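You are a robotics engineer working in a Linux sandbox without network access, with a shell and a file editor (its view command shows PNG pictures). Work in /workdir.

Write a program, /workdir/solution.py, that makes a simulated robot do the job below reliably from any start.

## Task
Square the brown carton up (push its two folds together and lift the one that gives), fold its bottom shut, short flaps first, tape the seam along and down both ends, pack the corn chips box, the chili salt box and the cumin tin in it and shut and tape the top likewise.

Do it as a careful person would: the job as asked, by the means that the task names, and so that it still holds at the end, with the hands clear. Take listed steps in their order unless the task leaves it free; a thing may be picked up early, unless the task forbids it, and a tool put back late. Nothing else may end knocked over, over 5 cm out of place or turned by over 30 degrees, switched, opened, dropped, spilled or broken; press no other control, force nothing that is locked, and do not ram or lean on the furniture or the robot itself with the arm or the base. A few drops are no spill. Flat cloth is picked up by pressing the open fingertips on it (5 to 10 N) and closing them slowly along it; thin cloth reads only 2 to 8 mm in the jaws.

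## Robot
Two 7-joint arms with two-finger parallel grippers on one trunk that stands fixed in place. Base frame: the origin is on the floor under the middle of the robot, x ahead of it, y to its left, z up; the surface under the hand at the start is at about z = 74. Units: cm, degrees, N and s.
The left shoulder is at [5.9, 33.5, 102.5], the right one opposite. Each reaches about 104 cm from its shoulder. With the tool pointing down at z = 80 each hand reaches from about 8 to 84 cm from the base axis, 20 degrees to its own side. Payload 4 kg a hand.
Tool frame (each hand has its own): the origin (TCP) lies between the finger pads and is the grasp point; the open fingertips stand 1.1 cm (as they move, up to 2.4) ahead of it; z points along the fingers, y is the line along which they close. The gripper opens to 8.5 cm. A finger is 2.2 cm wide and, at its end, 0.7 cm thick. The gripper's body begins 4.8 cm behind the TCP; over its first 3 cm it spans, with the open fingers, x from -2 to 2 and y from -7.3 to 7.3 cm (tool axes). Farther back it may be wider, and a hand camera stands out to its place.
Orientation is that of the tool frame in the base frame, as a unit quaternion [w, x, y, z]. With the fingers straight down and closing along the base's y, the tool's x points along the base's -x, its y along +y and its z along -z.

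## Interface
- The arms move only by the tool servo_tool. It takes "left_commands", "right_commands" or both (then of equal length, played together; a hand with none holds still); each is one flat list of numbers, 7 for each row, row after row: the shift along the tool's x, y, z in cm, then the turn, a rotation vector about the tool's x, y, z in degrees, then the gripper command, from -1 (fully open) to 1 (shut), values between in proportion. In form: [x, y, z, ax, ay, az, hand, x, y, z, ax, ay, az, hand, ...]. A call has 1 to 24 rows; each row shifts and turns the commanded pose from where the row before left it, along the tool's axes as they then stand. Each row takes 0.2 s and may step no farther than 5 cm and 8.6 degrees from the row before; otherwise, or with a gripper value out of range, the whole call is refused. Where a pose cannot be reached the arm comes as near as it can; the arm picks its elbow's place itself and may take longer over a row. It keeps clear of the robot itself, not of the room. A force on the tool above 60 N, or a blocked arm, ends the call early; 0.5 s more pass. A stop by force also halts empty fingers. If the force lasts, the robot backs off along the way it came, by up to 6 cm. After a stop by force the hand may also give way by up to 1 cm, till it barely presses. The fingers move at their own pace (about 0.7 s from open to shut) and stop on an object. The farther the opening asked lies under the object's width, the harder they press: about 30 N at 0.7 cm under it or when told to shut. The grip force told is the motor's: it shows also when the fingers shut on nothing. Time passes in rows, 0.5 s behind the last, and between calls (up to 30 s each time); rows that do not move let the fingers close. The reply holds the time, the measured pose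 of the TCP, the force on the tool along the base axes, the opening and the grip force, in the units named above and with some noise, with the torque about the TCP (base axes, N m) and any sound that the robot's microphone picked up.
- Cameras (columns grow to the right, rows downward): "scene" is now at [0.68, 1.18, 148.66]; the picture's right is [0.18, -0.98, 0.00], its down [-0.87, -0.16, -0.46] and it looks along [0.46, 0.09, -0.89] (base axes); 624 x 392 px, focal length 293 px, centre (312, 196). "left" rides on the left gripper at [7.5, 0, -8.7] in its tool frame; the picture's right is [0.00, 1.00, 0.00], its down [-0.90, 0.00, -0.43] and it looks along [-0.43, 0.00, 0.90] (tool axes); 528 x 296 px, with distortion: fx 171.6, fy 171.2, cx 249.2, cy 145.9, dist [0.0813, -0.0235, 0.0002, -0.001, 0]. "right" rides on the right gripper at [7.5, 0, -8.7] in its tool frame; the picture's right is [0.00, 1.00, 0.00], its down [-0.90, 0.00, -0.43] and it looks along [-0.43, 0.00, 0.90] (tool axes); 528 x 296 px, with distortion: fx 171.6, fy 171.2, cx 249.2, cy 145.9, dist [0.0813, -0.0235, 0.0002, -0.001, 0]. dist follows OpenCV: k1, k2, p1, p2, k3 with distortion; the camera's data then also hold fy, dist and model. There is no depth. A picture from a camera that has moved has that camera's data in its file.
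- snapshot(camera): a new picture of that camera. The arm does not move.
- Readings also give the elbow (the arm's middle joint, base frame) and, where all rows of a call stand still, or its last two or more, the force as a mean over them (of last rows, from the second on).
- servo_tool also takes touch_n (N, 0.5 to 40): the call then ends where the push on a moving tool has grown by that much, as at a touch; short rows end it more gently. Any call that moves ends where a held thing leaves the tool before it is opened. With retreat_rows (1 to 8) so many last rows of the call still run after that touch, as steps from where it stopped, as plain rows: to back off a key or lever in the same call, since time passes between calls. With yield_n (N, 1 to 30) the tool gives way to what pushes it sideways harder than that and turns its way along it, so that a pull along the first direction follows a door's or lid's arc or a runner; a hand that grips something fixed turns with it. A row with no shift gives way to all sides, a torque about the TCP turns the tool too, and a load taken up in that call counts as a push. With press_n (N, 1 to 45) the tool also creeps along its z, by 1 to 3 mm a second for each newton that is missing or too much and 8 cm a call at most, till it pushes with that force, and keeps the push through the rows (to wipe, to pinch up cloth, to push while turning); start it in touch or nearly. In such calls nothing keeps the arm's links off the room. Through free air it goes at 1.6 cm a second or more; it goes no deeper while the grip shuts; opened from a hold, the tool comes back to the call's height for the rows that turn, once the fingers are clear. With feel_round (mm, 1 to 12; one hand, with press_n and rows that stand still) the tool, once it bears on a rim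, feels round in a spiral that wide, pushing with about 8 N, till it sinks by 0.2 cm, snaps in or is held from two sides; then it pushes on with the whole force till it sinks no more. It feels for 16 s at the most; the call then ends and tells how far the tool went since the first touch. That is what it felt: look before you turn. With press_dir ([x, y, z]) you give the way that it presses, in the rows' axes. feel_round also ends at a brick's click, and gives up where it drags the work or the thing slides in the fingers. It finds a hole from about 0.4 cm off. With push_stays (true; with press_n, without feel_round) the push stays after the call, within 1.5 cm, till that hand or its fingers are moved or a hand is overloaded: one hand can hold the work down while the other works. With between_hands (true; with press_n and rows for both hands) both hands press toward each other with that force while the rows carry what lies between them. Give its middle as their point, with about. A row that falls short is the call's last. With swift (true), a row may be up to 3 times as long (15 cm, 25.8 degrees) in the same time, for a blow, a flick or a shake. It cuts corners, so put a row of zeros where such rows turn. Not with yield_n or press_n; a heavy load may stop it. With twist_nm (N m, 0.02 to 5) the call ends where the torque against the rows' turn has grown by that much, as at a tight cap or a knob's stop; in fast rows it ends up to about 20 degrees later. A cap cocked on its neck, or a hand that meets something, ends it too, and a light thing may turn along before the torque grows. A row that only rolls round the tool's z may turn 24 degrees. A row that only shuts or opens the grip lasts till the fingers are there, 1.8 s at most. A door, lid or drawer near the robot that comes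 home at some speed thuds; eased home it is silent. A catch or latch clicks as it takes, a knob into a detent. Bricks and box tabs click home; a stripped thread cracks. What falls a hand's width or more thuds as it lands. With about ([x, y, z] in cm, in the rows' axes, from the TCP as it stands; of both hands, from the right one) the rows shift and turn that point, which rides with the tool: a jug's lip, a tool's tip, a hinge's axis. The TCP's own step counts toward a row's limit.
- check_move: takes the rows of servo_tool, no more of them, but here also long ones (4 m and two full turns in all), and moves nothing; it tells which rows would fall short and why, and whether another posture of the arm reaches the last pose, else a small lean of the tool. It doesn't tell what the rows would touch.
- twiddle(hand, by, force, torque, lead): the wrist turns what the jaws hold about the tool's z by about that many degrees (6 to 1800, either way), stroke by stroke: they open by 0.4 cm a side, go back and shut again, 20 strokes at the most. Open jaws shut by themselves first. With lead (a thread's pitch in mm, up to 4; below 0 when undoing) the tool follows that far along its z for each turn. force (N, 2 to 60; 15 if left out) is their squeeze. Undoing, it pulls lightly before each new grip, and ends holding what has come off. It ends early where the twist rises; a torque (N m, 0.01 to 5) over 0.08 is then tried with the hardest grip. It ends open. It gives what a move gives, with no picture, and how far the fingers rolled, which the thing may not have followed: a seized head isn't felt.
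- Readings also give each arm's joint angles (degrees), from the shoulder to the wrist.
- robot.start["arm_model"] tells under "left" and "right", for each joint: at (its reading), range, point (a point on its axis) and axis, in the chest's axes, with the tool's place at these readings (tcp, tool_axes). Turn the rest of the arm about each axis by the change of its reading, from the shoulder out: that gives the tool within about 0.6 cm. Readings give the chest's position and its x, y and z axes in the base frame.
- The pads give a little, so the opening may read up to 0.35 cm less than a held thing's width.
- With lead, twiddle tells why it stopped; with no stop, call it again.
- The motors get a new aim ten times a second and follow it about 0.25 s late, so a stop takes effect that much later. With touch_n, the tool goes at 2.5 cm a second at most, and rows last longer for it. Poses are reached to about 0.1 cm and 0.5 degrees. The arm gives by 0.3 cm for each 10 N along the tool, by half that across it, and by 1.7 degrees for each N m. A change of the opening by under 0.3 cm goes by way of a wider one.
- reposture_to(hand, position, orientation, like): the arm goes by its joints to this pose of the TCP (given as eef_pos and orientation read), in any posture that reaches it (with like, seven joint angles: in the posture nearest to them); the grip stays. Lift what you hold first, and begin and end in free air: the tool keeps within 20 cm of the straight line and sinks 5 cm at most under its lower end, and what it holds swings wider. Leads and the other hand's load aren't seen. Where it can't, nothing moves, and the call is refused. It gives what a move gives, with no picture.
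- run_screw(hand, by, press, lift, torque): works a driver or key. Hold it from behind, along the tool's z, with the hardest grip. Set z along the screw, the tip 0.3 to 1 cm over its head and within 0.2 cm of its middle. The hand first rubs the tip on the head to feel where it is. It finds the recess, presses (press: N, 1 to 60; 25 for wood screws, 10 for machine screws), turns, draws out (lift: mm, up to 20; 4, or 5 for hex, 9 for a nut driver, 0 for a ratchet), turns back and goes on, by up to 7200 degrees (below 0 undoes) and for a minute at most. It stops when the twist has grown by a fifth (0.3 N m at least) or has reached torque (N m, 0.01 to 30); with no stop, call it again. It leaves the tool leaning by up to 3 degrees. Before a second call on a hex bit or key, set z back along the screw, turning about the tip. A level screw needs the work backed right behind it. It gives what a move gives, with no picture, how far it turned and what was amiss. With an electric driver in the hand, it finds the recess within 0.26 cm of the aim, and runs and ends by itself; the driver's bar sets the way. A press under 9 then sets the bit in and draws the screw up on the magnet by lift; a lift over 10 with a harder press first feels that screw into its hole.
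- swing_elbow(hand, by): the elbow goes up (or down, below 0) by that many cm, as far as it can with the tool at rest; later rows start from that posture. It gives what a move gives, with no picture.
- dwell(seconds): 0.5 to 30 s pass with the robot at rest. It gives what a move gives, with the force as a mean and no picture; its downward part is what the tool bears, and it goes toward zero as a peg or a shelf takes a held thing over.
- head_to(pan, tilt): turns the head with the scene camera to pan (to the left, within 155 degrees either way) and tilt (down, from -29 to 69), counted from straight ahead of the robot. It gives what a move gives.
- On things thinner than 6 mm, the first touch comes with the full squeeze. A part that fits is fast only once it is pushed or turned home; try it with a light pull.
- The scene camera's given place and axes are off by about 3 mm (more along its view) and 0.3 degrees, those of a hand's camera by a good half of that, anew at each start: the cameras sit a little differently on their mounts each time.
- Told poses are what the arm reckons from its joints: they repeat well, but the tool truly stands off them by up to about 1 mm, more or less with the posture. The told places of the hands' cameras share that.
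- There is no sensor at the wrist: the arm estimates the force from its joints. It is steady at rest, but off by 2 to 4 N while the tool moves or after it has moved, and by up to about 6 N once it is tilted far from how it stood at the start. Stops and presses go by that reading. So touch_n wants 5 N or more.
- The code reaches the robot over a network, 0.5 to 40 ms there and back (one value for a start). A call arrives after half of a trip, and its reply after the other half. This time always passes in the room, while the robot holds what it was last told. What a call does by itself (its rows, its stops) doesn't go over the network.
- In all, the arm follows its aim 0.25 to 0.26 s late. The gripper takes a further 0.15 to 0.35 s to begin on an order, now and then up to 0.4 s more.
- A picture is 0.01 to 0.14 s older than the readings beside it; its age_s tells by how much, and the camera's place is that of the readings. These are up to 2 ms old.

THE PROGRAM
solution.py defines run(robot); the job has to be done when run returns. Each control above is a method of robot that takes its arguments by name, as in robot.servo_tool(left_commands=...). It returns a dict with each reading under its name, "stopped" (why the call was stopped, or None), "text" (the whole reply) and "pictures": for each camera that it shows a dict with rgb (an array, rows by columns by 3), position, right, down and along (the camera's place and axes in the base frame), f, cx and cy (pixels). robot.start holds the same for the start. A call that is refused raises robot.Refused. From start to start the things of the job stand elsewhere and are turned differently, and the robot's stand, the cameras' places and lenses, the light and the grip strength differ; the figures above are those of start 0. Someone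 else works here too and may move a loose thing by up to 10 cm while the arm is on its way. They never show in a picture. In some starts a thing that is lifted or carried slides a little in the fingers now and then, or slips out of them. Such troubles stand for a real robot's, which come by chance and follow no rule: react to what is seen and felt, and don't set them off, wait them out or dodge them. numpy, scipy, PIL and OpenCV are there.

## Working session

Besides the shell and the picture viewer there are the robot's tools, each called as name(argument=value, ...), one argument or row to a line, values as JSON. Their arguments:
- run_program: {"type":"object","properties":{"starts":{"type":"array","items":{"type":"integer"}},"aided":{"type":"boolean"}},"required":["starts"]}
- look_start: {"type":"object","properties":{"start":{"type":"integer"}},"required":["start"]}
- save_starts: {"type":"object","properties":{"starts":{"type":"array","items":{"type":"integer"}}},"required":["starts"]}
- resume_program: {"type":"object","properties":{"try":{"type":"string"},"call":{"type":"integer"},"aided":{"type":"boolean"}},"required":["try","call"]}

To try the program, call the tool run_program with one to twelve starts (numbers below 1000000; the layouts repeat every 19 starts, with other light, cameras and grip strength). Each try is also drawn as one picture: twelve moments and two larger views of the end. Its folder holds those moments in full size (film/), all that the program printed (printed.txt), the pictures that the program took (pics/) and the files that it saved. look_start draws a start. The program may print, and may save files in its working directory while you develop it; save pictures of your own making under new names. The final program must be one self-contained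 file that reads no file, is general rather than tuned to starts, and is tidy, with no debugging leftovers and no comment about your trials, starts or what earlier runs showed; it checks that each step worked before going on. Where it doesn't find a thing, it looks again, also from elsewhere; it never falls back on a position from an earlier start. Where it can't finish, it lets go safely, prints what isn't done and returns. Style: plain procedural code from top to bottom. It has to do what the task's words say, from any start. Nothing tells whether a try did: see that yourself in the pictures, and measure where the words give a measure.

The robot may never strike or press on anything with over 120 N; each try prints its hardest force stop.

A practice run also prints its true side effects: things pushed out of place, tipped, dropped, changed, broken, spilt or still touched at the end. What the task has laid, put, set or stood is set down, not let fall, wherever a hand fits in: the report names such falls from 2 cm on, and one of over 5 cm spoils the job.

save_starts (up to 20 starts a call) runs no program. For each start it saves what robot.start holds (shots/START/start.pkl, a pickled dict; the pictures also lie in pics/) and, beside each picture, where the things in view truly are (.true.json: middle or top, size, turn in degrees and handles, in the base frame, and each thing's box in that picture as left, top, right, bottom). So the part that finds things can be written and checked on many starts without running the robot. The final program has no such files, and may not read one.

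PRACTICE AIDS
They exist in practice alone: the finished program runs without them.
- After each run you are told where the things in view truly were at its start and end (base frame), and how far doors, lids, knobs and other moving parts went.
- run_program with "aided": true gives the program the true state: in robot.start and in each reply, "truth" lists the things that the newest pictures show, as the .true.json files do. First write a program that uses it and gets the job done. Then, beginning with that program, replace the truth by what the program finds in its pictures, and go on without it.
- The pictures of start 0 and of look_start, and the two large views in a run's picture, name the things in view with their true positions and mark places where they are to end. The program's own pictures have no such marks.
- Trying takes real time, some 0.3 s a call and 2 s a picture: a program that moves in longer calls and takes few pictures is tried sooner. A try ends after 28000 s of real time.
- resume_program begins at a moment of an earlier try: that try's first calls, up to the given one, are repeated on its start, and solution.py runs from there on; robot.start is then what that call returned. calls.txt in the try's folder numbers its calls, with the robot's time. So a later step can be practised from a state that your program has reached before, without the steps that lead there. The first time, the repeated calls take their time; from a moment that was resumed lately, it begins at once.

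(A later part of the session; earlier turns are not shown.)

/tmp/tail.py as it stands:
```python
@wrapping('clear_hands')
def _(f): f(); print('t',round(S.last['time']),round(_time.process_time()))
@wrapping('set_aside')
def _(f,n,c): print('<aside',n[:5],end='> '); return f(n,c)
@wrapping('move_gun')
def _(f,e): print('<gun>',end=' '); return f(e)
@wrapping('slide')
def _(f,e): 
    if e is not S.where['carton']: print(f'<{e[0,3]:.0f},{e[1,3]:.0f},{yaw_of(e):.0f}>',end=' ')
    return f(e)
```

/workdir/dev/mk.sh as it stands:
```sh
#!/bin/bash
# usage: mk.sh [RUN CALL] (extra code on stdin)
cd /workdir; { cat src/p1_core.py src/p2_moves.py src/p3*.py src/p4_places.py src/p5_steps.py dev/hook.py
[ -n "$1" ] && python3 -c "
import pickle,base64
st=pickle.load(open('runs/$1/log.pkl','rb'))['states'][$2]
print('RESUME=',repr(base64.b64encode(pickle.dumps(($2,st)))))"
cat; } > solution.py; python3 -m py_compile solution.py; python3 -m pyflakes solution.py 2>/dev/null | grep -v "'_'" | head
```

```bash
cd /workdir; cat src/p5_steps.py
```

```text
# ---------------------------------------------------------------- handling

def approach(name, options, skip=()):
    """Bring the hands to the start of the best of the paths made for a thing's place, and look again.

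    Returns those paths for the place where the thing is then seen.
    """
    for _ in range(4):
        before = dict(S.where)
        chosen = best_plan(options(S.where[name]), [name, *skip])
        if not chosen:
            raise Failed(f'the arms cannot work on the {name} where it is')
        take_up(chosen)
        if S.held['right'] == 'tape gun':
            look_at_grip()
        locate(name)
        paths = options(S.where[name]).get(chosen.key)
        if (paths and all(alike(before[n], S.where[n], 2, 10) for n in before)
                and all(alike(a[0], b[0], 3, 10) for hand in paths for a, b in zip(paths[hand], chosen.paths[hand]))):
            return paths
    raise Failed(f'the {name} does not stay in its place')


def forces():
    return {hand: force(hand) for hand in HANDS}


def pushes(zero):
    """How hard each hand pushes, counted from an earlier reading."""
    return [np.linalg.norm(force(hand) - zero[hand]) for hand in HANDS]


def feel(hand, waypoint_at, depths, wanted, direction):
    """Press step by step in a direction until the push has grown by so much; returns the depth."""
    go({hand: [waypoint_at(depths[0])]}, 0.5, 3)
    zero = force(hand)
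    for depth in depths[1:]:
        go({hand: [waypoint_at(depth)]}, 0.3, 3)
        if (zero - force(hand)) @ direction >= wanted:
            return depth
    raise Failed(f'the {hand} hand does not meet what it should')


def pick_up(name, hand, path, size):
    """Go down with the open hand, shut it on a thing that is so wide, and lift that to the path's end."""
    descend({hand: path[:2]})
    go({hand: [(path[1][0], 0)]}, rest=6)
    if abs(width(hand) - size) > 0.6:
        raise Failed(f'the {name} is not between the fingers')
    S.held[hand] = name
    del S.where[name]
    go({hand: [(path[-1][0], 0)]}, 1.0, 2)


def set_down(hand, pose, jaws, firmly, deepest=1.3):
    """Lower what a hand holds to about a pose until it stands, open the hand and lift it."""
    descend({hand: [raised((pose, 0), 2.4)]})
    depth = feel(hand, lambda d: raised((pose, 0), -d), np.arange(-2.4, deepest, 0.3), firmly, -Z)
    empty(hand)
    go({hand: [raised((pose, jaws), -depth)]}, rest=5)
    go({hand: [raised((pose, jaws), 12)]}, 1.0)


def let_go(hand):
    """Lower what a hand holds until it stands on something, and open the hand."""
    held = S.goal[hand]
    feel(hand, lambda d: raised(held, -d), np.arange(0, held[0][2, 3] - TABLE_Z, 0.4), 6, -Z)
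    empty(hand)
    go({hand: [(aim(hand), 7)]}, rest=5)


def withdraw():
    """Open the hands that hold nothing, back both out of whatever they touch, and lift them."""
    for hand in HANDS:
        pose, jaws = S.goal[hand]
        jaws = 7 if jaws == 0 and not S.held[hand] else jaws
        back = pose @ shift(0, 0, -2.5)
        rise = np.clip(TABLE_Z + 30 - back[2, 3], 0, 16)
        if rise or jaws != S.goal[hand][1]:
            try:
                go({hand: [(pose, jaws)] * 5 + [(back, jaws), raised((back, jaws), rise)]}, 1.0)
            except Failed as trouble:
                print(f'lifting the {hand} hand: {trouble}')


# ---------------------------------------------------------------- the goods

def move_good(name, options, carton=None):
    """Take one of the goods along one of the paths and set it down; if that fails, put it back."""
    (hand, path), = approach(name, options, ['carton'] if carton is not None else []).items()
    start, carton = S.where[name], carton if carton is None else S.where['carton']
    S.handled.add(name)
    pick_up(name, hand, path[:4], S.size[name][1])
    try:
        go({hand: path[4:7]}, 1.5, 2)
        correction = np.eye(4)
        if carton is not None:
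            locate('carton')
            correction = S.where['carton'] @ np.linalg.inv(carton)
        over, place = (correction @ pose for pose, _ in path[6:8])
        go({hand: [(over, 0)]}, 1.0)
        set_down(hand, place, path[8][1], 4, 1.3 if carton is None else 1.3 + PACKED[name][1])
        go({hand: [(over, path[8][1])]}, 1.5)
    except Failed:
        if S.held[hand]:
            go({hand: [raised(S.goal[hand], path[6][0][2, 3] - aim(hand)[2, 3]), *path[5:2:-1]]}, 1.0)
            set_down(hand, path[2][0], path[1][1], 4)
            S.where[name] = start
        raise


def set_aside(name, carton):
    """Move one of the goods away from a place that the carton needs; tells whether there was another spot for it."""
    if S.stance != 'flat' and not moving_options(name, S.where[name], S.where[name], 15):
        frame = choose_place_apart(name)
        if frame is not None:
            slide(frame)
    spot = choose_spot(name, carton)
    if spot is not None:
        move_good(name, lambda frame: moving_options(name, frame, spot, 15))
        S.where[name] = spot
        locate(name)
    return spot is not None


def make_way(choose):
    """A place for the carton; goods that leave no room for one are set aside first, the nearest first."""
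    frame, goods = choose(), [name for name in GOODS if name in S.where]
    while frame is None:
        with supposing(where={name: pose for name, pose in S.where.items() if name not in GOODS}):
            wanted = choose()
        if wanted is not None:
            goods.sort(key=lambda name: apart(S.where[name], wanted)[0])
        shifted = wanted is not None and next((name for name in goods if set_aside(name, wanted)), None)
        if not shifted:
            raise Failed('there is no place to work on the carton')
        goods.remove(shifted)
        frame = choose()
    return frame


def pack(name):
    if name in S.packed:
        return
    if mark_of(best_plan(packing_options(name, S.where[name], S.where['carton']), [name, 'carton'], GOOD)) < 0.15:
        slide(make_way(lambda: choose_packing_place([name])))
    move_good(name, lambda frame: packing_options(name, frame, S.where['carton']), S.where['carton'])
    if not find(name, look(S.where['carton']), in_carton(name)):
        raise Failed(f'the {name} is not to be seen in the carton')


# ---------------------------------------------------------------- the tape gun

def take_gun(slant):
    path = approach('tape gun', lambda frame: {0: gun_paths(frame, gun_grip(slant), 5.5)})['right']
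    S.home = S.where['tape gun'] if S.home is None else S.home
    S.slant, S.grip = slant, gun_grip(slant + SAG + 0.6 * (SLANTS[0] - slant))
    pick_up('tape gun', 'right', path, 2.2)
    look_at_grip()


def lay_gun(frame):
    chosen = gun_plan(frame, S.slant + SAG, 0)
    if not chosen:
        raise Failed('the tape gun cannot be laid down')
    take_up(chosen)
    set_down('right', chosen.paths['right'][1][0], 5.5, 6)
    S.where['tape gun'] = frame
    locate('tape gun')


def put_gun_aside():
    if S.held['right'] == 'tape gun':
        lay_gun(choose_gun_place(S.slant + SAG))


def move_gun(end):
    """Take the gun at a slant that the arm can hold both here and there, and lay it there."""
    take_gun(max(SLANTS, key=lambda slant: min(GOOD, mark_of(gun_plan(S.where['tape gun'], slant)),
                                               mark_of(gun_plan(end, slant + SAG)))))
    lay_gun(end)


def fetch_gun():
    if mark_of(gun_plan(S.where['tape gun'], SLANTS[0])) < 0.25:
        move_gun(choose_gun_place())
    take_gun(SLANTS[0])


def return_gun():
    """Lay the gun back where it was found, with a new grip if the arm needs one for that."""
    if S.held['right'] == 'tape gun':
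        frame = first_good([S.home @ turn(Z, angle) for angle in (0, 6, -6, 12, -12)],
                           lambda frame: [gun_plan(frame, S.slant + SAG, 0)], least=0.25)
        lay_gun(choose_gun_place(S.slant + SAG) if frame is None else frame)
    for _ in range(3):
        if S.home is not None and 'tape gun' not in S.where:
            break
        if S.home is None or alike(S.where['tape gun'], S.home, 3, 20):
            return
        move_gun(S.home)
    raise Failed('the tape gun is not at its place')


# ---------------------------------------------------------------- the carton

def make_room():
    """Slide the flat carton to where the hands fit beside its folds, if they do not fit where it lies."""
    if mark_of(best_plan(opening_options(S.where['carton']), ['carton'])) >= 0.45:
        return
    end = choose_flat_place(0.5)
    if end is None:
        move_gun(choose_gun_place())
        end = make_way(lambda: choose_flat_place(0.1))
    paths = approach('carton', lambda frame: {0: dragging_paths(frame, end)})
    descend(part(paths, 0, 2))
    for hand, path in paths.items():
        depth = feel(hand, lambda d: raised(path[2], -d), np.arange(-0.75, 1, 0.25), 6, -Z)
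        paths[hand] = [raised(waypoint, -depth) for waypoint in path]
    S.hoped = [('flat', end)]
    go(part(paths, 2, -1), 0.8)
    go(part(paths, -1), 1.5)
    locate('carton')


def square_up():
    if S.stance != 'flat':
        return
    make_room()
    paths = approach('carton', opening_options)
    descend(part(paths, 0, 2))
    zero = forces()
    go(part(paths, 2, 3), 0.4)
    go(part(paths, 3, 5), 0.2, 2)
    if min(pushes(zero)) < 8:
        raise Failed('the folds are not between the hands')
    S.hoped = [('lying', S.where['carton'] @ shift(11.3, 0, 0))]
    for first, last, step in ((5, 9, 0.5), (9, 16, 0.8), (16, 17, 0.3), (17, 19, 2), (19, 23, 0.8)):
        go(part(paths, first, last), step)
    wait(20)
    go(part(paths, 23), 0.7)
    locate('carton')
    if S.stance != 'lying':
        raise Failed('the carton is still flat')


def carry(options, stance, end=None):
    """Take the carton between both hands along one of the paths, and set it down."""
    paths = approach('carton', options)
    descend(part(paths, 0, 2))
    zero = forces()
    go(part(paths, 2, 3), 0.4, 2)
    if min(pushes(zero)) < 3:
        raise Failed('the carton is not between the hands')
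    end = S.where['carton'] if end is None else end
    S.hoped = [(stance, end)]
    go(part(paths, 3, -3), 1.2)
    go(part(paths, -3, -2), 0.3, 1)
    go(part(paths, -2, -1), 0.6)
    go(part(paths, -1), 2)
    locate('carton')
    if S.stance != stance or not alike(S.where['carton'], end, 4, 10):
        raise Failed('the carton has not gone with the hands')


def slide(end):
    if not alike(S.where['carton'], end, 0.7, 2):
        carry(lambda frame: sliding_options(frame, end, S.stance), S.stance, end)


def turn_up(side):
    """Roll the carton by quarter turns about its length, until its bottom or its top is up."""
    put_gun_aside()
    order, angle = (['top', 'lying', 'bottom'], -90) if side == 'bottom' else (['bottom', 'lying', 'top'], 90)
    order = order[order.index(S.stance):]
    rolls = [(before, after, angle) for before, after in zip(order, order[1:])]
    if rolls:
        slide(make_way(lambda: choose_rolling_place(rolls)))
    for roll in rolls:
        carry(lambda frame: rolling_options(frame, *roll), roll[1])


def bend(paths, deepest, seconds, long, expected, least):
    """Push two flaps along the paths, hold them at the deepest waypoint, let them go and see where they stay."""
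    paths = approach('carton', lambda frame: {0: placed(frame, paths)})
    descend(part(paths, 0, 2))
    zero = forces()
    flaps = [(S.stance, long, spin) for spin in (0, 180)]
    S.flaps.update(dict.fromkeys(flaps, expected))
    for i in range(2, deepest + 1):
        go(part(paths, i, i + 1), 1.0)
        if max(pushes(zero)) > 14:
            break
    wait(seconds)
    go(part(paths, deepest + 1, -1), 1.0)
    go(part(paths, -1), 2)
    views = unblocked(locate('carton'), 'carton')
    if min(flap_angle(views, flap) / least for flap in flaps) < 1:
        raise Failed('the flaps do not stay as they were bent')


def stand_for_sealing(enough):
    if min(map(mark_of, sealing_plans(S.where['carton']))) < enough:
        slide(make_way(choose_sealing_place))


def fold_short_flaps():
    stand_for_sealing(GOOD)
    bend(short_flap_paths(S.stance), 12, 18, 0, 92, 60)


def fold_long_flaps():
    stand_for_sealing(0.1)
    bend(long_flap_paths(S.stance), 11, 15, 1, 52, 30)


def spread_flaps():
    slide(make_way(lambda: choose_packing_place(list(GOODS))))
    bend(spreading_paths(), 9, 10, 1, -48, -20)


# ---------------------------------------------------------------- taping
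# The arm gives like a spring, so the roller presses when it is told to be a little inside the card.

def lid():
    return S.where['carton'] @ shift(0, 0, MIDDLE[S.stance] + 5.3)


def gun_at(along, height, tilt):
    return lid() @ roller_at(along, height, tilt) @ S.grip, 0.0


def roll(*places, step=0.5):
    go({'right': [gun_at(*place) for place in places]}, step, 2)


def roller():
    """Where the roller is: along the seam, and above the lid."""
    return (np.linalg.inv(lid()) @ pose_of('right') @ np.linalg.inv(S.grip))[[0, 2], 3]


def roll_on_top(alongs, tilts):
    for along, tilt in zip(alongs, tilts):
        roll((along, roller()[1] - 0.05 - sind(tilt + 10) ** 2, tilt))


def left_at(make, along, height, lean):
    pose, jaws = make(along, height, lean)
    return lid() @ pose, jaws


def hold_lid(along, lean):
    go({'left': [left_at(on_lid, along, 5.5, lean)]}, 1.5)
    feel('left', lambda d: left_at(on_lid, along, -d, lean), [-5.5, *np.arange(0.5, 2.6, 0.3)], 19, -Z)


def heard(sound):
    return any(sound in line for line in S.heard)


def stick_tape():
    """Press the tape's end on the first end wall; it is heard unrolling once it holds. Returns how far in that was."""
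    for nudge in (0, 0.9, -1.8):
        S.grip, S.heard = shift(0, 0, nudge) @ S.grip, []
        roll((-14.5, -LEG, FIRST), step=1.5)
        first = feel('right', lambda d: gun_at(d, -LEG, FIRST), np.arange(-14, -8.5, 0.25), 8.5, lid()[:3, 0])
        roll((first, 1 - LEG, FIRST), step=0.4)
        if heard('rip'):
            return first
    roll((-17, -3, FIRST), step=1.5)
    raise Failed('the tape does not stick')


def tape_along_seam(first):
    """Roll up the first end and over the lid, while the left hand holds the flaps ahead of the gun, then behind it."""
    start = roller()[0]
    roll((first, 0, FIRST), step=0.4)
    roll((first, 1.7, FIRST), (start + 2, 1.8, FIRST), step=0.3)
    top = -feel('right', lambda d: gun_at(start + 2, -d, FIRST), np.arange(-1.8, 0.5, 0.12), 8, -Z)
    roll((-5, top, FIRST))
    go({'left': [left_at(on_lid, 6, 4, 15)]}, 0.7)
    go({'left': [left_at(beside_lid, 6, 0, 15), left_at(beside_lid, -6, 0, -10)]})
    roll_on_top(np.linspace(-3, 7, 6), np.linspace(FIRST - 4, CUTTING, 6))
    hold_lid(-6, -10)
    roll_on_top(np.linspace(7.5, start + 21.5, 5), np.linspace(CUTTING - 5, LAST, 5))
    top = roller()[1]
    for last in np.arange(start + 22, start + 28, 0.25):
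        roll((last, top - 0.7, LAST))
        if roller()[1] < top - 0.7:
            return last
    raise Failed('the roller does not come to the end of the carton')


def tape_down_and_cut(last):
    """Roll down the last end, and tilt the gun until its blade cuts the tape."""
    roll((last + 0.1, -1, LAST), step=0.3)
    for height in np.linspace(-1.3, -LEG, 5):
        last = roller()[0] - 0.55
        roll((last, height, LAST), step=0.4)
    S.heard = []
    for tilt in range(-49, -24, 3):
        roll((last, -LEG, tilt))
        if heard('snap'):
            roll((last + 3.5, -LEG, tilt))
            roll((17, -3, CUTTING), step=1.5)
            return
    raise Failed('the tape is not cut')


def tape():
    stand_for_sealing(0.1)
    fetch_gun()
    approach('carton', lambda frame: {0: placed(frame, taping_paths(S.stance, S.grip))})
    hold_lid(6, 15)
    tape_down_and_cut(tape_along_seam(stick_tape()))
    go({'left': [left_at(on_lid, -6, 9, -10)]}, 1.0)
    if match(tape_model(), look(lid()), lid()[None], 0.3)[0][0] <= 0:
        raise Failed('there is no tape on the seam')
    S.taped.add(S.stance)
    S.flaps.update({(S.stance, long, spin): 90 for long in (0, 1) for spin in (0, 180)})


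# ---------------------------------------------------------------- the job

def begin(robot):
    S.robot, S.last, S.pan = robot, robot.start, robot.start['head pan, tilt'][0]
    S.usual = {camera: usual_tones(picture['rgb']) for camera, picture in robot.start['pictures'].items()}
    S.arm = {hand: read_arm(hand, robot.start) for hand in HANDS}
    S.goal = {hand: (pose_of(hand), OPEN) for hand in HANDS}
    S.held, S.load = dict.fromkeys(HANDS), dict.fromkeys(HANDS, NO_LOAD)
    S.where, S.shape, S.size, S.table, S.home = {}, dict(SHAPES), dict(GOODS), None, None
    S.stance, S.hoped, S.heard = 'flat', [], []
    S.flaps = {(end, long, spin): 0 for end in ('bottom', 'top') for long in (0, 1) for spin in (0, 180)}
    S.taped, S.packed, S.handled = set(), set(), set()
    S.head_errors, S.random = [np.zeros(3)], np.random.default_rng(1)


def start_over():
    for hand in HANDS:
        if S.held[hand] in GOODS:
            let_go(hand)
    withdraw()
    survey()
    put_gun_aside()


def clear_hands():
    for hand in HANDS:
        if S.held[hand]:
            let_go(hand)
    withdraw()
    for hand in HANDS:
        park(hand)


def attempt(what, step, tries=4):
    """Do a step; after a failure, take the hands away, look at everything anew and do it again."""
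    for count in range(tries):
        try:
            if count:
                start_over()
            step()
            return True
        except (Failed, S.robot.Refused) as trouble:
            print(f'{what}: {trouble}')
    return False


def job():
    steps = [('find the things', start_over), ('square the carton up', square_up)]
    for side in ('bottom', 'top'):
        steps += [(f'turn the {side} up', partial(turn_up, side))]
        if side == 'top':
            steps += [('spread the flaps', spread_flaps)] + [(f'pack the {name}', partial(pack, name)) for name in GOODS]
        steps += [(f'fold the short {side} flaps', fold_short_flaps), (f'fold the long {side} flaps', fold_long_flaps),
                  (f'tape the {side}', tape)]
    return steps


def run(robot):
    begin(robot)
    steps = job()
    while steps and attempt(*steps[0]):
        steps.pop(0)
    if steps:
        attempt('lift the hands', withdraw, 1)
    steps += [step for step in (('put the tape gun back', return_gun), ('clear the hands', clear_hands)) if not attempt(*step)]
    print('Not done: ' + '; '.join(what for what, _ in steps) if steps else 'The carton is packed and taped shut.')
```

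```bash
cd /workdir; cat src/p3z_finding.py; cat dev/hook.py
```

```text
# ---------------------------------------------------------------- finding the things

def settle(name, form, frame):
    """Note how a thing stands, and where."""
    S.where[name] = frame
    if name == 'carton':
        S.stance, S.shape[name] = form, CARTON[form]
    elif name in GOODS:
        S.size[name], S.shape[name] = form, [((-form[0] / 2, -form[1] / 2, 0), (form[0] / 2, form[1] / 2, form[2]))]


def take_view(camera):
    """A new view; the head camera's place is corrected by what the hands' cameras have shown."""
    picture = S.robot.snapshot(camera=camera)['pictures'][camera]
    error = np.median(S.head_errors, axis=0) * (camera == 'scene')
    view = view_of(camera, {**picture, 'position': picture['position'] + moved(turn(Z, S.pan), error)})
    view.pan, view.error = S.pan, error
    return view


def turn_head(pan):
    S.pan, S.last = pan, S.robot.head_to(pan=float(pan), tilt=55)


def look(frame):
    """Views of a place, from the head and from the hands that are near it."""
    pan = np.degrees(np.arctan2(frame[1, 3], frame[0, 3]))
    if abs(pan - S.pan) > 25:
        turn_head(pan)
    return [take_view('scene')] + [take_view(hand) for hand in HANDS if apart(aim(hand), frame)[0] < 42]


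def sighting(name, views, guesses):
    """The best match for a thing near any of the guesses (form, pose, cm, degrees); None if it is a poor one."""
    views = unblocked(views, name)
    found, form = max(((search(model_for(name, form), views, pose, reach, 0 if form == GOODS['cumin tin'] else swing), form)
                       for form, pose, reach, swing in guesses), key=lambda pair: pair[0].certainty)
    found.form, model = form, model_for(name, form)
    close = refine(model, [view for view in views if view.close], found.pose, 0.4, (0, 1))
    if close.seen > 60 and close.quality > 0.24:
        found.pose, found.quality = close.pose, close.quality
        for view in views:
            far = None if view.close else refine(model, [view], close.pose, 0.8, (0, 1))
            if far and far.seen > 80 and far.quality > 0.3:
                S.head_errors.append(view.error + moved(turn(Z, -view.pan), (close.pose - far.pose)[:3, 3]))
    return found if found.quality > 0.17 else None


def forms_of(name):
    """One of the goods stands upright, unless it has fallen on its side."""
    length, breadth, height = GOODS[name]
    return [(length, breadth, height)] + [(length, height, breadth)] * (name in S.handled)


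def nearby(name):
    """Guesses for a thing near its last place; the carton may also be as the last move should have left it."""
    if name in GOODS:
        return [(form, S.where[name], 13, 90) for form in forms_of(name)]
    return [(form, pose, 13, 30) for form, pose in [(form_of(name), S.where[name])] + S.hoped * (name == 'carton')]


def anywhere(name):
    """Guesses for a thing all over the table."""
    if name in GOODS:
        return [(form, on_table(60, -15, 0), 45, 90) for form in forms_of(name)]
    if name in S.where:
        return [(form, pose, 40, 90) for form, pose, _, _ in nearby(name)]
    return [(form_of(name), on_table(62, -24, -90), 58, 180 if name == 'tape gun' else 90)]


def in_carton(name):
    """Guesses for one of the goods on the carton's floor, or on another of the goods."""
    return [(form, S.where['carton'] @ shift(0, 0, level) @ turn(Z, 90), 8, 90)
            for form in forms_of(name) for level in (0.4, 4.4)[:1 + len(S.packed)]]


def find(name, views, guesses):
    """Search for a thing and note where it is; tells whether it was found."""
    found = sighting(name, views, guesses)
    if found and found.pose[2, 3] > TABLE_Z + 0.2:
        S.packed.add(name)
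        S.where.pop(name, None)
    elif found:
        settle(name, found.form, found.pose)
        S.hoped = [] if name == 'carton' else S.hoped
    return bool(found)


def locate(name):
    """Look where a thing is now, and whether any of the others has been moved."""
    views = look(S.where[name])
    if not find(name, views, nearby(name)):
        raise Failed(f'the {name} is not to be seen at its place')
    for neighbour in [n for n in S.where if n != name]:
        still = refine(model_for(neighbour), unblocked(views, neighbour), S.where[neighbour], 0.4)
        if still.seen > 25 and still.quality < 0.12:
            found = sighting(neighbour, views, nearby(neighbour))
            if found and found.quality > 0.25:
                settle(neighbour, found.form, found.pose)
    return views


def lookouts():
    """Views from ever more places: with the hands aside, with the head turned, with a hand over the table."""
    for hand in HANDS:
        park(hand)
    views = [take_view(hand) for hand in HANDS]
    for pans in ((-35, 0), (30, -65)):
        for pan in pans:
            turn_head(pan)
            views.append(take_view('scene'))
        yield views
    for hand, x, y in (('left', 45, 10), ('left', 42, -16), ('right', 52, -50), ('right', 58, -22)):
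        chosen = best_plan({yaw: {hand: [(tool_pose(np.zeros(3), (x, y, 108), -Z, turn(Z, yaw)[:3, 0]), S.goal[hand][1])]}
                            for yaw in (180, 90, 270, 0)})
        if chosen:
            take_up(chosen)
            yield look(on_table(x, y, 0))
    for hand in HANDS:
        park(hand)


def survey():
    """Find every thing anew that is neither held nor packed."""
    missing = [name for name in ('leaflet', 'tape gun', 'carton', *GOODS) if name not in {*S.packed, *S.held.values()}]
    for views in lookouts():
        for name in list(missing):
            inside = in_carton(name) if name in S.handled and S.stance == 'top' else []
            if name in S.where and find(name, views, nearby(name) + inside) or find(name, views, anywhere(name) + inside):
                missing.remove(name)
        if S.table is None:
            found = search(table_model(), unblocked([v for v in views if not v.close], None), on_table(28, 15, -80), 30, 60)
            S.table = found.pose if found.quality > 0.3 else None
        if S.table is not None and not missing:
            return
    if S.table is None or missing != ['leaflet']:
        raise Failed('cannot find the ' + ' or the '.join(missing or ['table']))


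def look_at_grip():
    """Measure how the tape gun sits in the right hand."""
    S.load['right'] = NO_LOAD
    view = take_view('right')
    gun = pose_of('right') @ np.linalg.inv(ROLLER @ S.grip)
    found = max((refine(gun_model(), [view], gun, step, (0, 2, 4, 5), (-4.85, -1.8, 3.2)) for step in (0.8, 1.6, 3.2)),
                key=lambda found: found.certainty)
    if found.quality > 0.4:
        S.grip = np.linalg.inv(found.pose @ ROLLER) @ pose_of('right')
    S.load['right'] = gun_balls(S.grip)
    if found.quality <= 0.4:
        raise Failed('the tape gun does not sit well in the hand')


import pickle as _pk, time as _time, traceback as _tb
np.set_printoptions(precision=1, suppress=True, linewidth=200)
NAMES={'tape gun':'red tape gun','leaflet':'carton leaflet',**{n:n for n in GOODS}}
TRUE={}; VIEWS=[]; CALLS=[]; STATES={}; WATCH={}; VERBOSE=[0]
def true_pose(name):
    t=TRUE
    if name=='carton':
        f=t.get('brown carton')
        if not f: return None
        k=t.get('brown carton back wall'); l=t.get('brown carton left wall'); r=t.get('brown carton right wall'); c=np.array(f['centre'])
        if S.stance not in('flat','lying'):
            if k: c=(c+k['centre'])/2
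            elif l and r: c=(np.array(l['centre'])+r['centre'])/2
            else: return None
        return on_table(c[0],c[1],f['yaw'])
    t=t.get(NAMES[name]); return t and on_table(*t['centre'][:2],t['yaw'])
def state(): return _pk.loads(_pk.dumps({k:({a:b for a,b in v.items() if a not in('pictures','truth','arm_model')} if k=='last' else v) for k,v in vars(S).items() if k!='robot'}))
def dump(): _pk.dump(dict(views=VIEWS,calls=CALLS,states=STATES),open('log.pkl','wb'))
class Counted:
    def __init__(s,r,n): s.r=r; s.n=n; s.Refused=r.Refused; s.start=r.start; s.moving=True
    def __getattr__(s,k):
        def f(**a):
            try: out=getattr(s.r,k)(**a)
            finally: s.n+=1
            if k not in('snapshot','head_to'): TRUE.clear()
            for t in out.get('truth',[]):
                TRUE[t['name']]=t; n=[a for a,b in NAMES.items() if b==t['name']]
                if n and n[0] in S.where:
                    c=np.array(t['centre'])
                    if n[0] in WATCH and np.linalg.norm(c-WATCH[n[0]])>.6: print(f'   ! {n[0]} moved',c-WATCH[n[0]],f'#{s.n}'); WATCH[n[0]]=c
                    WATCH.setdefault(n[0],c)
            for n in list(WATCH):
                if n not in S.where: del WATCH[n]
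            st=out.get('stopped')
            if st and ('left the tool' not in st or any(v and h in st for h,v in S.held.items())): print(f'   STOP #{s.n}',k,st[:110])
            if 'thud' in out.get('text',''): print(f'   THUD #{s.n}')
            return out
        return f
def wrapping(name):
    def deco(w):
        f=globals()[name]; globals()[name]=lambda *a,**k: w(f,*a,**k)
    return deco
@wrapping('take_view')
def _(f,c):
    v=f(c); v.id=len(VIEWS); VIEWS.append(dict(cam=c,pan=v.pan,error=v.error,n=S.robot.n,q={h:joints(h) for h in HANDS},goal=dict(S.goal),load=dict(S.load))); return v
@wrapping('sighting')
def _(f,name,views,guesses):
    st=state(); r=f(name,views,guesses); t=true_pose(name) if not r or name!='carton' or r.form==S.stance else None
    CALLS.append(dict(name=name,ids=[v.id for v in views],guesses=guesses,state=st,n=S.robot.n,true=t,r=r)); e=''
    bad=not r or r.quality<.25
    if r and t is not None:
        c=7.5*(r.form=='flat'); d=moved(np.linalg.inv(t)@r.pose,(c,0,0))-(c,0,0); a=0 if r.form==GOODS['cumin tin'] else wrap(yaw_of(r.pose)-yaw_of(t),180)
        e=f'err {d[:2]} {a:.0f}'; bad|=bool(np.linalg.norm(d[:2])>.7 or abs(a)>3)
    if bad or VERBOSE[0]: print(f'   see {name} c{len(CALLS)-1} #{S.robot.n}',f'{r.form if name=="carton" or r.form!=GOODS.get(name) else ""} q{r.quality:.2f} s{r.seen:.0f}' if r else 'NONE',e)
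    return r
@wrapping('flap_angle')
def _(f,views,flap):
    a=f(views,flap); print(f'[{a}]',end=' '); return a
@wrapping('look_at_grip')
def _(f):
    g=S.grip
    try: f()
    finally:
        d,r=difference(np.linalg.inv(g),np.linalg.inv(S.grip))
        if VERBOSE[0] or np.linalg.norm(d)>1.5: print(f'   grip #{S.robot.n}',d,r)
@wrapping('roll')
def _(f,*p,**k):
    f(*p,**k)
    if VERBOSE[0]>1: print('   r',np.array(p[-1]),roller(),force('right')@lid()[:3,:3],len(S.heard))
@wrapping('stick_tape')
def _(f):
    g=S.grip; r=f(); print(f'[stuck {r:.1f} nudge {(S.grip-g)[2,3]:.1f}]',end=' '); return r
@wrapping('attempt')
def _(f,what,step,*a):
    def logged():
        try: step()
        except Failed:
            STATES[-S.robot.n]=state(); print(f'   FAIL #{S.robot.n}',' < '.join(x.name for x in _tb.extract_tb(__import__('sys').exc_info()[2])[:0:-1] if x.name not in('<lambda>','_'))); raise
    STATES[S.robot.n]=dict(state(),what=what); print(f"{''.join(w[0] for w in what.split())}#{S.robot.n}",end=' ',flush=True)
    try: return f(what,logged,*a)
    finally: dump()
RESUME=None
@wrapping('begin')
def _(f,robot):
    if RESUME is None: f(Counted(robot,0))
    else:
        import base64; n,st=_pk.loads(base64.b64decode(RESUME)); goal=st['goal']; vars(S).update(st); S.robot=Counted(robot,n)
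        if 'left_eef_pos' in robot.start: S.last=robot.start
        S.goal={h:(pose_of(h),goal[h][1]) for h in HANDS}
@wrapping('job')
def _(f):
    steps=f(); names=[w for w,_ in steps]; what=getattr(S,'what',names[0])
    return steps[names.index(what) if what in names else len(names):UNTIL[0]]
UNTIL=[None]
```

```bash
cd /workdir; cat src/p3_seeing.py; cat dev/mock.py
```

```text
# ---------------------------------------------------------------- what the things look like
# A model has boxes that block the view, and samples: rows of point, tangent, kind and weight.
# A sample expects an edge along its tangent, or a colour (with a negative weight: not that colour).

EDGE, BINS = 0, 12
RED, GREEN, YELLOW, ORANGE, WHITE, WOOD = range(BINS, BINS + 6)
PAINT = {'corn chips box': YELLOW, 'chili salt box': RED, 'cumin tin': GREEN}


def spots(points, kind, weight, tangents=(0, 0, 0)):
    samples = np.zeros((len(points), 8))
    samples[:, :3], samples[:, 3:6], samples[:, 6], samples[:, 7] = points, tangents, kind, weight
    return samples


def line(corners, spacing, kind=EDGE, weight=1.0):
    """Samples along the straight pieces from corner to corner."""
    pieces = []
    for a, b in zip(np.array(corners[:-1], float), corners[1:]):
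        count = max(1, round(np.linalg.norm(b - a) / spacing))
        pieces.append(spots(a + (np.arange(count)[:, None] + 0.5) / count * (b - a), kind, weight, b - a))
    return np.vstack(pieces)


def oblong(x, y, z, middle=0.0):
    return [(a * x, middle + b * y, z) for a, b in ((-1, -1), (1, -1), (1, 1), (-1, 1), (-1, -1))]


def circle(radius, z, kind=EDGE, weight=1.0, count=16):
    a = np.arange(count) * 360 / count
    return spots(np.column_stack([radius * cosd(a), radius * sind(a), 0 * a + z]), kind, weight,
                 np.column_stack([-sind(a), cosd(a), 0 * a]))


def block(low, high):
    return shift(*np.add(low, high) / 2), np.subtract(high, low) / 2


def drum(radius, low, high):
    """Boxes that fill an upright cylinder."""
    return [(turn(Z, angle) @ shift(0, 0, (low + high) / 2), (0.92 * radius, 0.38 * radius, (high - low) / 2))
            for angle in range(0, 180, 45)]


def model_of(boxes, *samples):
    return SimpleNamespace(boxes=list(boxes), samples=np.vstack(samples))


def joined(parts):
    """One model from pairs of a pose and a model."""
    return model_of([(pose @ box, half) for pose, part in parts for box, half in part.boxes],
                    *(np.hstack([moved(pose, part.samples[:, :3]), part.samples[:, 3:6] @ pose[:3, :3].T,
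                                 part.samples[:, 6:]]) for pose, part in parts))


def print_model():
    """The green words on a long wall."""
    return model_of([], line(oblong(7.7, 0.7, 0, 0.4), 1.3, GREEN, 0.8), line(oblong(9.1, 3.2, 0, -0.6), 1.8, GREEN, -0.5),
                    line(oblong(8.15, 1.37, 0, 0.38), 1.4))


def flat_model():
    parts = [(shift(15.05, 0, 1.3), print_model())]
    for side in (-1, 1):
        rim = [(-11.1, 0, 0.6), (-10.9, 12.3 * side, 0.6), (3.8, 12.3 * side, 1.2), (4.3, 12.7 * side, 1.3),
               (25.8, 12.7 * side, 1.3), (26, 0, 1.3)]
        slot = [line([(x, 5 * side, 1.25), (x, 12.4 * side, 1.25)], 1, EDGE, 1.5) for x in (3.7, 4.4)]
        parts.append((np.eye(4), model_of([], line(rim, 1.5), *slot)))
    return joined(parts)


def flap_model(half, bent, taped):
    """A flap that stands up from its crease, with its outside toward x."""
    rim = [(0.15, half, 0), (0.15, -half, 0), (0.15, -half, FLAP), (0.15, half, FLAP)]
    edges = [ends for ends, shown in ((rim[:2], bent), (rim[1:3], True), (rim[2:], not taped), (rim[::3], True)) if shown]
    return model_of([block((-0.2, -half, 0), (0.2, half, FLAP))], *(line(ends, 1.5) for ends in edges))


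def carton_model(stance):
    if stance == 'flat':
        return flat_model()
    parts = []
    for spin in (0, 180):
        walls = model_of([block((11, -7.9, -4.7), (11.4, 7.9, 4.7)), block((-11.4, 7.5, -5.1), (11.4, 7.9, 5.1))],
                         *(line([(x, 7.8, -4.9), (x, 7.8, 4.9)], 1.5) for x in (-11.3, 11.3)))
        parts += [(turn(Z, spin), walls), (turn(Z, spin) @ shift(0, -7.9, 0) @ turn(X, 90), print_model())]
    for (end, long, spin), angle in S.flaps.items():
        crease = turn(X, 180 * (end == 'bottom')) @ turn(Z, spin + 90 * long) @ shift(*((END, 0, 4.7), (WALL, 0, 5.1))[long])
        parts.append((crease @ turn(Y, -angle), flap_model((7.25, 10.75)[long], abs(angle) > 30, long and end in S.taped)))
    rolled = turn(X, {'top': 0, 'lying': -90, 'bottom': 180}[stance])
    return joined([(shift(0, 0, MIDDLE[stance]) @ rolled, joined(parts))])


def tape_model():
    """The tape on the seam, from the middle of the lid."""
    return model_of([], *(line([(-11, y, 0), (11, y, 0)], 1, ORANGE, weight)
                          for y, weight in ((-5.5, -1), (-0.8, 1), (0.8, 1), (5.5, -1))))


def box_model(size, paint, labelled):
    x, y, z = np.divide(size, 2)
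    parts = []
    for face, a, b, c in ((np.eye(4), x, y, z), (turn(X, 90), x, z, y), (turn(X, -90), x, z, y),
                          (turn(Y, 90), z, y, x), (turn(Y, -90), z, y, x)):
        parts.append((face, model_of([], line(oblong(a - 0.3, b - 0.3, c), 1.3, paint),
                                     line(oblong(a + 0.7, b + 0.7, c), 1.6, paint, -0.7),
                                     line(oblong(a, b, c), 1.3, EDGE, 0.5))))
    body = [line(oblong(x - 0.5, y - 0.5, z), 1), line(oblong(x - 1, y - 1, z), 1, WHITE)] if labelled else []
    parts.append((np.eye(4), model_of([block((-x, -y, -z), (x, y, z))], np.zeros((0, 8)), *body)))
    return joined([(shift(0, 0, z), joined(parts))])


def tin_model(labelled):
    label = [circle(2.1, 1.9), circle(1.5, 1.9, WHITE)] if labelled else []
    return model_of(drum(2.6, -1.9, 1.9), circle(2.35, 1.9, GREEN), circle(2.35, -1.9, GREEN), *label,
                    *(circle(2.6, z, GREEN) for z in (-1.2, 0, 1.2)), *(circle(2.6, z) for z in (-1.9, 1.9)),
                    *(circle(radius, z, GREEN, -0.7) for radius, z in ((3.4, -2), (3.4, 0), (3.4, 2), (2, 2.9), (2, -2.9))))


def good_model(name, size):
    """One of the goods, as it stands at first or tipped over to another height."""
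    upright = size == GOODS[name]
    if name != 'cumin tin':
        return box_model(size, PAINT[name], upright)
    return joined([(shift(0, 0, size[2] / 2) @ turn(X, 0 if upright else 90), tin_model(upright))])


def gun_model():
    roll = model_of(drum(5.4, 0.5, 5.5), circle(1.2, 5.8, RED, 1, 8), circle(3.1, 5.5, RED), circle(4.6, 5.5, ORANGE),
                    circle(4.6, 5.5, RED, -1), circle(5.4, 3, ORANGE), circle(3.65, 5.5, count=24),
                    circle(3.95, 5.5, count=24), circle(5.42, 5.5, count=32))
    handle = model_of([block((-6.3, -1, 1), (6.3, 1, 4.7))], line(oblong(5.9, 0.5, 4.7), 1.2, RED),
                      line(oblong(6.3, 1, 2.8), 1.2, RED), line(oblong(6.3, 1.02, 4.5), 1.2),
                      *(line(oblong(7.1, 1.8, z), 1.5, RED, -0.7) for z in (1, 4.7)))
    return joined([(shift(3.55, 0.95, 0), roll), (shift(-9, -1.8, 0), handle)])


def leaflet_model():
    sheet = model_of([block((-21, 0, -0.3), (21, 29.7, 0))], line(oblong(21, 14.85, 0, 14.85), 2.5),
                     line(oblong(19.8, 13.7, 0, 14.85), 3, WHITE), line(oblong(22.5, 16.3, 0, 14.85), 3, WHITE, -1),
                     line([(-19, 15, 0), (19, 15, 0)], 3, WHITE))
    return joined([(shift(0, -9.25, 0) @ turn(X, 63.2), sheet)])


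def table_model():
    """The table's front left corner."""
    def rim(inset):
        return [(60, inset, 0), (inset, inset, 0), (inset, 36, 0)]

    return model_of([], line(rim(0), 2.5), line(rim(1.5), 2.5, WOOD), line(rim(-3), 2.5, WOOD, -1))


def form_of(name):
    """How a thing stands: the carton's stance, or the size of one of the goods along its frame's axes."""
    return S.stance if name == 'carton' else S.size.get(name)


def model_for(name, form=None):
    if name in GOODS:
        return good_model(name, form or form_of(name))
    if name == 'carton':
        return carton_model(form or form_of(name))
    return gun_model() if name == 'tape gun' else leaflet_model()


# ---------------------------------------------------------------- seeing

def ramp(value, low, high):
    return np.clip((value - low) / (high - low), 0, 1)


def tones(rgb):
    """How red, how yellow and how bright each pixel is."""
    log = np.log(rgb.astype(np.float32) + 8)
    return log[..., 0] - log[..., 1], log[..., 1] - log[..., 2], log.mean(-1)


def usual_tones(rgb):
    """The tones of the lit wood and card in a picture, which tell the camera's colour cast."""
    red, yellow, bright = tones(rgb)
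    lit = (bright > np.median(bright)) & (yellow > 0.3)
    return [np.median(tone[lit]) for tone in (red, yellow, bright)]


def feature_maps(rgb, usual):
    """For each pixel, how much it looks like an edge of each direction and like each colour."""
    red, yellow, bright = (tone - level for tone, level in zip(tones(rgb), usual))
    channels = np.dstack([np.log(rgb.mean(-1) + 25), 0.8 * yellow * ramp(bright, -1.6, -0.6)]).astype(np.float32)
    down, right = np.mgrid[-7:8, -7:8]
    maps = []
    for angle in np.arange(BINS) * 180 / BINS:
        along, across = right * cosd(angle) + down * sind(angle), down * cosd(angle) - right * sind(angle)
        kernel = across * np.exp(-along ** 2 / 18 - across ** 2 / 1.6)
        slope = cv2.filter2D(channels, -1, kernel / (kernel * across).sum())
        slope = np.hypot(slope[..., 0], slope[..., 1])
        maps.append(slope / (slope + 0.04))
    colours = [ramp(red - 0.6 * yellow, 0.15, 0.45),
               ramp(0.6 * yellow - red, 0.04, 0.16) * ramp(-red, 0.02, 0.08),
               ramp(yellow, 0.15, 0.35) * ramp(-red, -0.17, -0.08),
               ramp(yellow, 0.12, 0.26) * ramp(red, 0.06, 0.14),
               ramp(-yellow, 0.04, 0.12) * ramp(-red, 0.02, 0.09) * ramp(bright, -0.9, -0.4),
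               ramp(yellow, -0.06, 0.02) * ramp(-red, -0.2, -0.12) * ramp(bright, -1.1, -0.6)]
    return np.array(maps + [colour * ramp(bright, -2.1, -1.5) for colour in colours], np.float32)


def view_of(camera, picture):
    """A picture without lens distortion, with its maps and the depth at which the arms block it."""
    lens = np.array([[picture['f'], 0, picture['cx']], [0, picture.get('fy', picture['f']), picture['cy']], [0, 0, 1]])
    rows, columns = picture['rgb'].shape[:2]
    u, v = cv2.initUndistortRectifyMap(lens, np.array(picture.get('dist', [0] * 5), float), None, lens,
                                       (columns, rows), cv2.CV_32FC1)
    rgb = cv2.remap(np.ascontiguousarray(picture['rgb']), u, v, cv2.INTER_CUBIC, borderMode=cv2.BORDER_REPLICATE)
    eye, axes = np.array(picture['position']), np.array([picture[key] for key in ('right', 'down', 'along')])
    down, right = np.mgrid[:rows:4, :columns:4]
    rays = np.dstack([right, down, 1 + 0 * down]) @ np.linalg.inv(lens @ axes).T
    depth = np.where((np.minimum(u, v) > 3) & (u < columns - 4) & (v < rows - 4), 500.0, 0)[::4, ::4]
    square = (rays * rays).sum(-1, keepdims=True)
    for hand in HANDS:
        balls, radii = resting_balls(hand)
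        middle = rays @ (balls[0, 0] - eye).T / square
        half = middle ** 2 - (((balls[0, 0] - eye) ** 2).sum(-1) - (1.15 * radii) ** 2) / square
        front = middle - np.sqrt(np.maximum(half, 0))
        depth = np.minimum(depth, np.where((half > 0) & (front > 1), front, 500).min(-1))
    return SimpleNamespace(eye=eye, matrix=lens @ axes @ shift(*-eye)[:3], f=picture['f'], rays=rays, depth=depth,
                           maps=feature_maps(rgb, S.usual[camera]), levels={}, close=camera in HANDS)


def entry(boxes, eye, rays):
    """How far along each ray the first of the boxes begins."""
    first = np.full(rays.shape[:-1], np.inf)
    for pose, half in boxes:
        origin, way = (eye - pose[:3, 3]) @ pose[:3, :3], rays @ pose[:3, :3] + 1e-9
        near, far = (-origin / way - half / abs(way)).max(-1), (-origin / way + half / abs(way)).min(-1)
        first = np.minimum(first, np.where((near < far) & (near > 0), near, np.inf))
    return first


def unblocked(views, name):
    """The views, with the depth at which the arms or the other things hide one thing."""
    boxes = joined([(np.eye(4), table_model())] + [(pose, model_for(n)) for n, pose in S.where.items() if n != name]).boxes
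    return [SimpleNamespace(**{**vars(view), 'depth': cv2.erode(
        np.minimum(view.depth, entry(boxes, view.eye, view.rays)).astype(np.float32), None)}) for view in views]


def level(view, pixels):
    """The maps for matching within so many pixels, stacked; clutter scores nothing on average."""
    radius = min((0, 1, 2, 3, 5, 8, 12), key=lambda r: abs(r - pixels))
    if radius not in view.levels:
        size, wide = (2 * radius + 1,) * 2, (4 * radius + 13,) * 2
        edges = [cv2.dilate(layer, np.ones(size, np.uint8)) for layer in view.maps[:BINS]]
        view.levels[radius] = np.vstack([3 * (layer - cv2.blur(layer, wide)) for layer in edges]
                                        + [cv2.blur(layer, size) for layer in view.maps[BINS:]])
    return view.levels[radius]


def in_sight(model, pose, eye):
    """The samples that the thing itself does not hide, and that do not lie before it if they are meant to miss it."""
    eye = moved(np.linalg.inv(pose), eye)
    rays = model.samples[:, :3] - eye
    hit = entry(model.boxes, eye, rays)
    return model.samples[np.where(model.samples[:, 7] < 0, (hit > 1.5) | (abs(hit - 1) < 0.002),
                                  hit > 1 - 0.5 / np.linalg.norm(rays, axis=1))].astype(np.float32)


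def match(model, views, poses, tolerance):
    """For poses near one another: how well the pictures agree with each, and the weight of the samples seen."""
    score, seen = np.zeros((2, len(poses)))
    for view in views:
        samples = in_sight(model, poses[len(poses) // 2], view.eye)
        matrices = (view.matrix @ poses).astype(np.float32)
        (u, v, w), (du, dv, dw) = (np.moveaxis(matrices[..., :3] @ samples[:, i:i + 3].T, 1, 0) for i in (0, 3))
        w = np.maximum(w + matrices[:, 2, 3:], 1e-3)
        u, v = (u + matrices[:, 0, 3:]) / w, (v + matrices[:, 1, 3:]) / w
        free = len(samples) and (cv2.remap(view.depth, u / 4, v / 4, cv2.INTER_NEAREST) > w) & (w > 3)
        if np.any(free):
            direction = np.rint(np.arctan2(dv - v * dw, du - u * dw) * np.float32(BINS / np.pi)) % BINS
            layer = np.where(samples[:, 6] == EDGE, direction, samples[:, 6])
            maps = level(view, tolerance * view.f / w[free].mean())
            values = cv2.remap(maps, u, v + layer * view.maps.shape[1], cv2.INTER_LINEAR)
            weights = samples[:, 7] * (1.5 if view.close else 1)
            score += ((values - 0.25 * (weights > 0) * (0.3 + 0.7 * (layer >= BINS))) * free) @ weights
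            seen += free @ np.maximum(weights, 0)
    return score, seen


def certainty(score, seen):
    return score / np.sqrt(seen + 15)


def refine(model, views, pose, step, moves=(0, 1, 5), pivot=None):
    """Shift and turn a pose by ever smaller steps to where the pictures agree best.

    The moves are numbered: 0 to 2 shift along the thing's axes, 3 to 5 turn it about them.
    """
    pivot = shift(*(model.samples[:, :3].mean(0) if pivot is None else pivot))
    lever = np.sqrt(((model.samples[:, :3] - pivot[:3, 3]) ** 2).sum(1).mean())
    while step > 0.05:
        near = np.eye(4)[None]
        for move in np.eye(6)[list(moves)]:
            steps = [shift(*k * step * move[:3]) @ turn(move[3:], np.degrees(k * step / lever)) for k in (-1, 0, 1)]
            near = (near[:, None] @ steps).reshape(-1, 4, 4)
        for _ in range(4):
            poses = pose @ pivot @ near @ np.linalg.inv(pivot)
            score, seen = match(model, views, poses, step * 0.7)
            best = np.argmax(score - 1e-3 * np.abs(near - np.eye(4)).sum((1, 2)))
            pose = poses[best]
            if best == len(poses) // 2:
                break
        step /= 2
    return SimpleNamespace(pose=pose, seen=seen[best], quality=score[best] / (seen[best] + 15),
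                           certainty=certainty(score[best], seen[best]))


def search(model, views, centre, reach, swing):
    """The best match within so many cm and degrees of a pose."""
    size = np.sqrt(model.samples[:, :3].var(0).sum())
    step = np.clip(size / 7, 1, 2)
    turn_step = np.degrees(step / size)
    offsets = np.arange(-(reach // step), reach // step + 1) * step
    shifts = np.zeros((len(offsets) ** 2, 4, 4))
    shifts[:, :2, 3] = [(x, y) for x in offsets for y in offsets]
    pivot = shift(*model.samples[:, :3].mean(0))
    poses = np.array([centre @ pivot @ turn(Z, k * turn_step) @ np.linalg.inv(pivot) + shifts
                      for k in np.arange(-(swing // turn_step), swing // turn_step + 1)])
    scores = np.array([certainty(*match(model, views, layer, 0.7 * step)) for layer in poses])
    peaks = [centre]
    for _ in range(5):
        k, i = np.unravel_index(scores.argmax(), scores.shape)
        peaks.append(poses[k, i])
        scores[max(0, k - 2):k + 3, np.abs(shifts - shifts[i]).max((1, 2)) < 1.6 * step] = -np.inf
    return max((refine(model, views, pose, step / 2, (0, 1, 5) if swing else (0, 1)) for pose in peaks),
               key=lambda found: found.certainty)


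def flap_angle(views, flap):
    """The angle at which the pictures show one of the flaps."""
    def agreement(angle):
        S.flaps[flap] = angle
        return match(carton_model(S.stance), views, S.where['carton'][None], 0.3)[0][0] - abs(angle - expected) / 20

    expected = S.flaps[flap]
    S.flaps[flap] = max(range(-80, 116, 4), key=agreement)
    return S.flaps[flap]
# kinematic smoke test: python3 dev/mock.py layouts...
import sys,pickle,json,glob,time,os
exec(open('solution.py').read())
src=open('dev/off.py').read(); exec(src[src.index('def things'):src.index('def fake')]); exec(src[src.index('CORNERS={'):src.index('def restore')])
os.chdir('/workdir')
def dump(): pass
class Mock:
    class Refused(Exception): pass
    def __init__(s,st): s.start=st; s.q={h:np.array(st[h+'_joint angles']) for h in HANDS}; s.cmd=None; s.w=dict.fromkeys(HANDS,8.5); s.t=0
    def reply(s,text=''):
        o=dict(stopped=None,text=text,time=s.t)
        for h in HANDS:
            p=s.cmd[h]; x,y,z,w=Rotation.from_matrix(p[:3,:3]).as_quat()
            o.update({h+'_eef_pos':p[:3,3],h+'_orientation':[w,x,y,z],h+'_joint angles':s.q[h],h+'_force':[0,0,0],h+'_grip_width':s.w[h] or SIZE[0]})
        return o
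    def init(s):
        if s.cmd is None: s.cmd={h:pose_of(h) for h in HANDS}
    def ik(s,h,p,q):
        q=q[None]
        for _ in range(4): q,e=step_toward(h,q,p)
        s.q[h]=q[0]; return e[0]<.5 and joint_margin(h,q)[0]>-1
    def servo_tool(s,touch_n=None,**a):
        s.init(); bad=False
        for h in HANDS:
            R=np.reshape(a[h+'_commands'],(-1,7)); assert len(R)<=24
            for r in R:
                assert np.linalg.norm(r[:3])<=5 and np.linalg.norm(r[3:6])<=8.6
                s.cmd[h]=s.cmd[h]@shift(*r[:3])@turn(r[3:6],1); s.w[h]=(1-r[6])*OPEN/2
                if np.abs(r[:6]).max()>1e-6 and not s.ik(h,s.cmd[h],s.q[h]): bad=h
        s.t+=.2*len(R)+.5
        if bad: print('   REACH',bad,s.q[bad],' < '.join(x.name for x in _tb.extract_stack()[::-1][3:9] if x.name not in('<lambda>','_')))
        return s.reply()
    def reposture_to(s,hand,position,orientation,like):
        s.init(); p=shift(*position); p[:3,:3]=Rotation.from_quat([*orientation[1:],orientation[0]]).as_matrix(); s.cmd[hand]=p; s.ik(hand,p,np.array(like)); s.t+=2; return s.reply()
    def dwell(s,seconds): s.init(); s.t+=seconds; return s.reply()
    def head_to(s,pan,tilt): s.init(); return s.reply()
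SIZE=[2.2]
@wrapping('pick_up')
def _(f,name,hand,path,size): SIZE[0]=size; f(name,hand,path,size)
def take_view(c): return SimpleNamespace(close=c in HANDS)
def unblocked(v,n): return v
def refine(*a): return SimpleNamespace(seen=0,quality=1)
def search(*a): return SimpleNamespace(pose=WORLD['table'],quality=1)
def sighting(name,views,guesses):
    g=guesses[-1] if name=='carton' else guesses[0]
    return SimpleNamespace(form=g[0],pose=WORLD.pop(name) if name in WORLD else g[1],quality=1)
def flap_angle(v,f): return S.flaps[f]
def look_at_grip(): S.load['right']=gun_balls(S.grip)
def pushes(z): return [10,10]
def match(*a): return [[1]]
def heard(s): return True
def feel(hand,at,depths,wanted,direction):
    d=depths[np.argmin(np.abs(np.array(depths)-(-11.2 if depths[0]<-10 else -.5 if depths[0]==-1.8 else 1 if wanted==19 else 0)))]; go({hand:[at(d)]},.5); return d
def roller():
    r=(np.linalg.inv(lid())@pose_of('right')@np.linalg.inv(S.grip))[[0,2],3]
    if r[1]>-3 and -11<r[0]<11.9: r[1]=max(r[1],1.0)
    elif r[0]>11: r=np.array([12.3,r[1]-.01])
    else: r[0]=-12.2
    return r
def layout(s):
    th=things(s)
    if s==1: th['carton leaflet']=dict(centre=[93,-13],yaw=-82)
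    if s==18: th['carton leaflet']=dict(centre=[86,-26],yaw=-79)
    if s==10: th['red tape gun']=dict(centre=[89.2,-30.7],yaw=34)
    W={n:on_table(*th[t]['centre'][:2],th[t]['yaw']) for n,t in {**NAMES,'carton':'brown carton'}.items()}; W['table']=on_table(*CORNERS[s],-44 if s==10 else -90); return W
if __name__=='__main__':
  for a in sys.argv[1:]:
    s=int(a); WORLD=layout(s%19); t=time.time(); print('layout',s,end=': ')
    if s>=19:
        g=np.random.default_rng(s)
        for n in ('carton','tape gun',*GOODS):
            for _ in range(50):
                vars(S).update(where={k:v for k,v in WORLD.items() if k!='table'},table=WORLD['table'],shape=dict(SHAPES),size={}); [settle(k,'flat' if k=='carton' else GOODS[k],WORLD[k]) for k in ('carton',*GOODS)]
                f=shift(*g.uniform(-5,5,2),0)@WORLD[n]@turn(Z,g.uniform(-10,10)); P=np.vstack([patch(*b,1) for b in S.shape[n]])
                if spare(f,P,n)>1 and inside_table(f,P)>-1: WORLD[n]=f; break
    run(Mock(pickle.load(open(f'shots/{s%19}/start.pkl','rb')))); print(f'{time.time()-t:.0f}s sim {S.last["time"]:.0f}',flush=True)
```

```bash
cd /workdir; cp /tmp/tail.py dev/tail.py; dev/mk.sh < dev/tail.py; cp -r src src_063; cp solution.py /tmp/sol063.py; wc solution.py
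```

```text
 2034 11357 88407 solution.py
```

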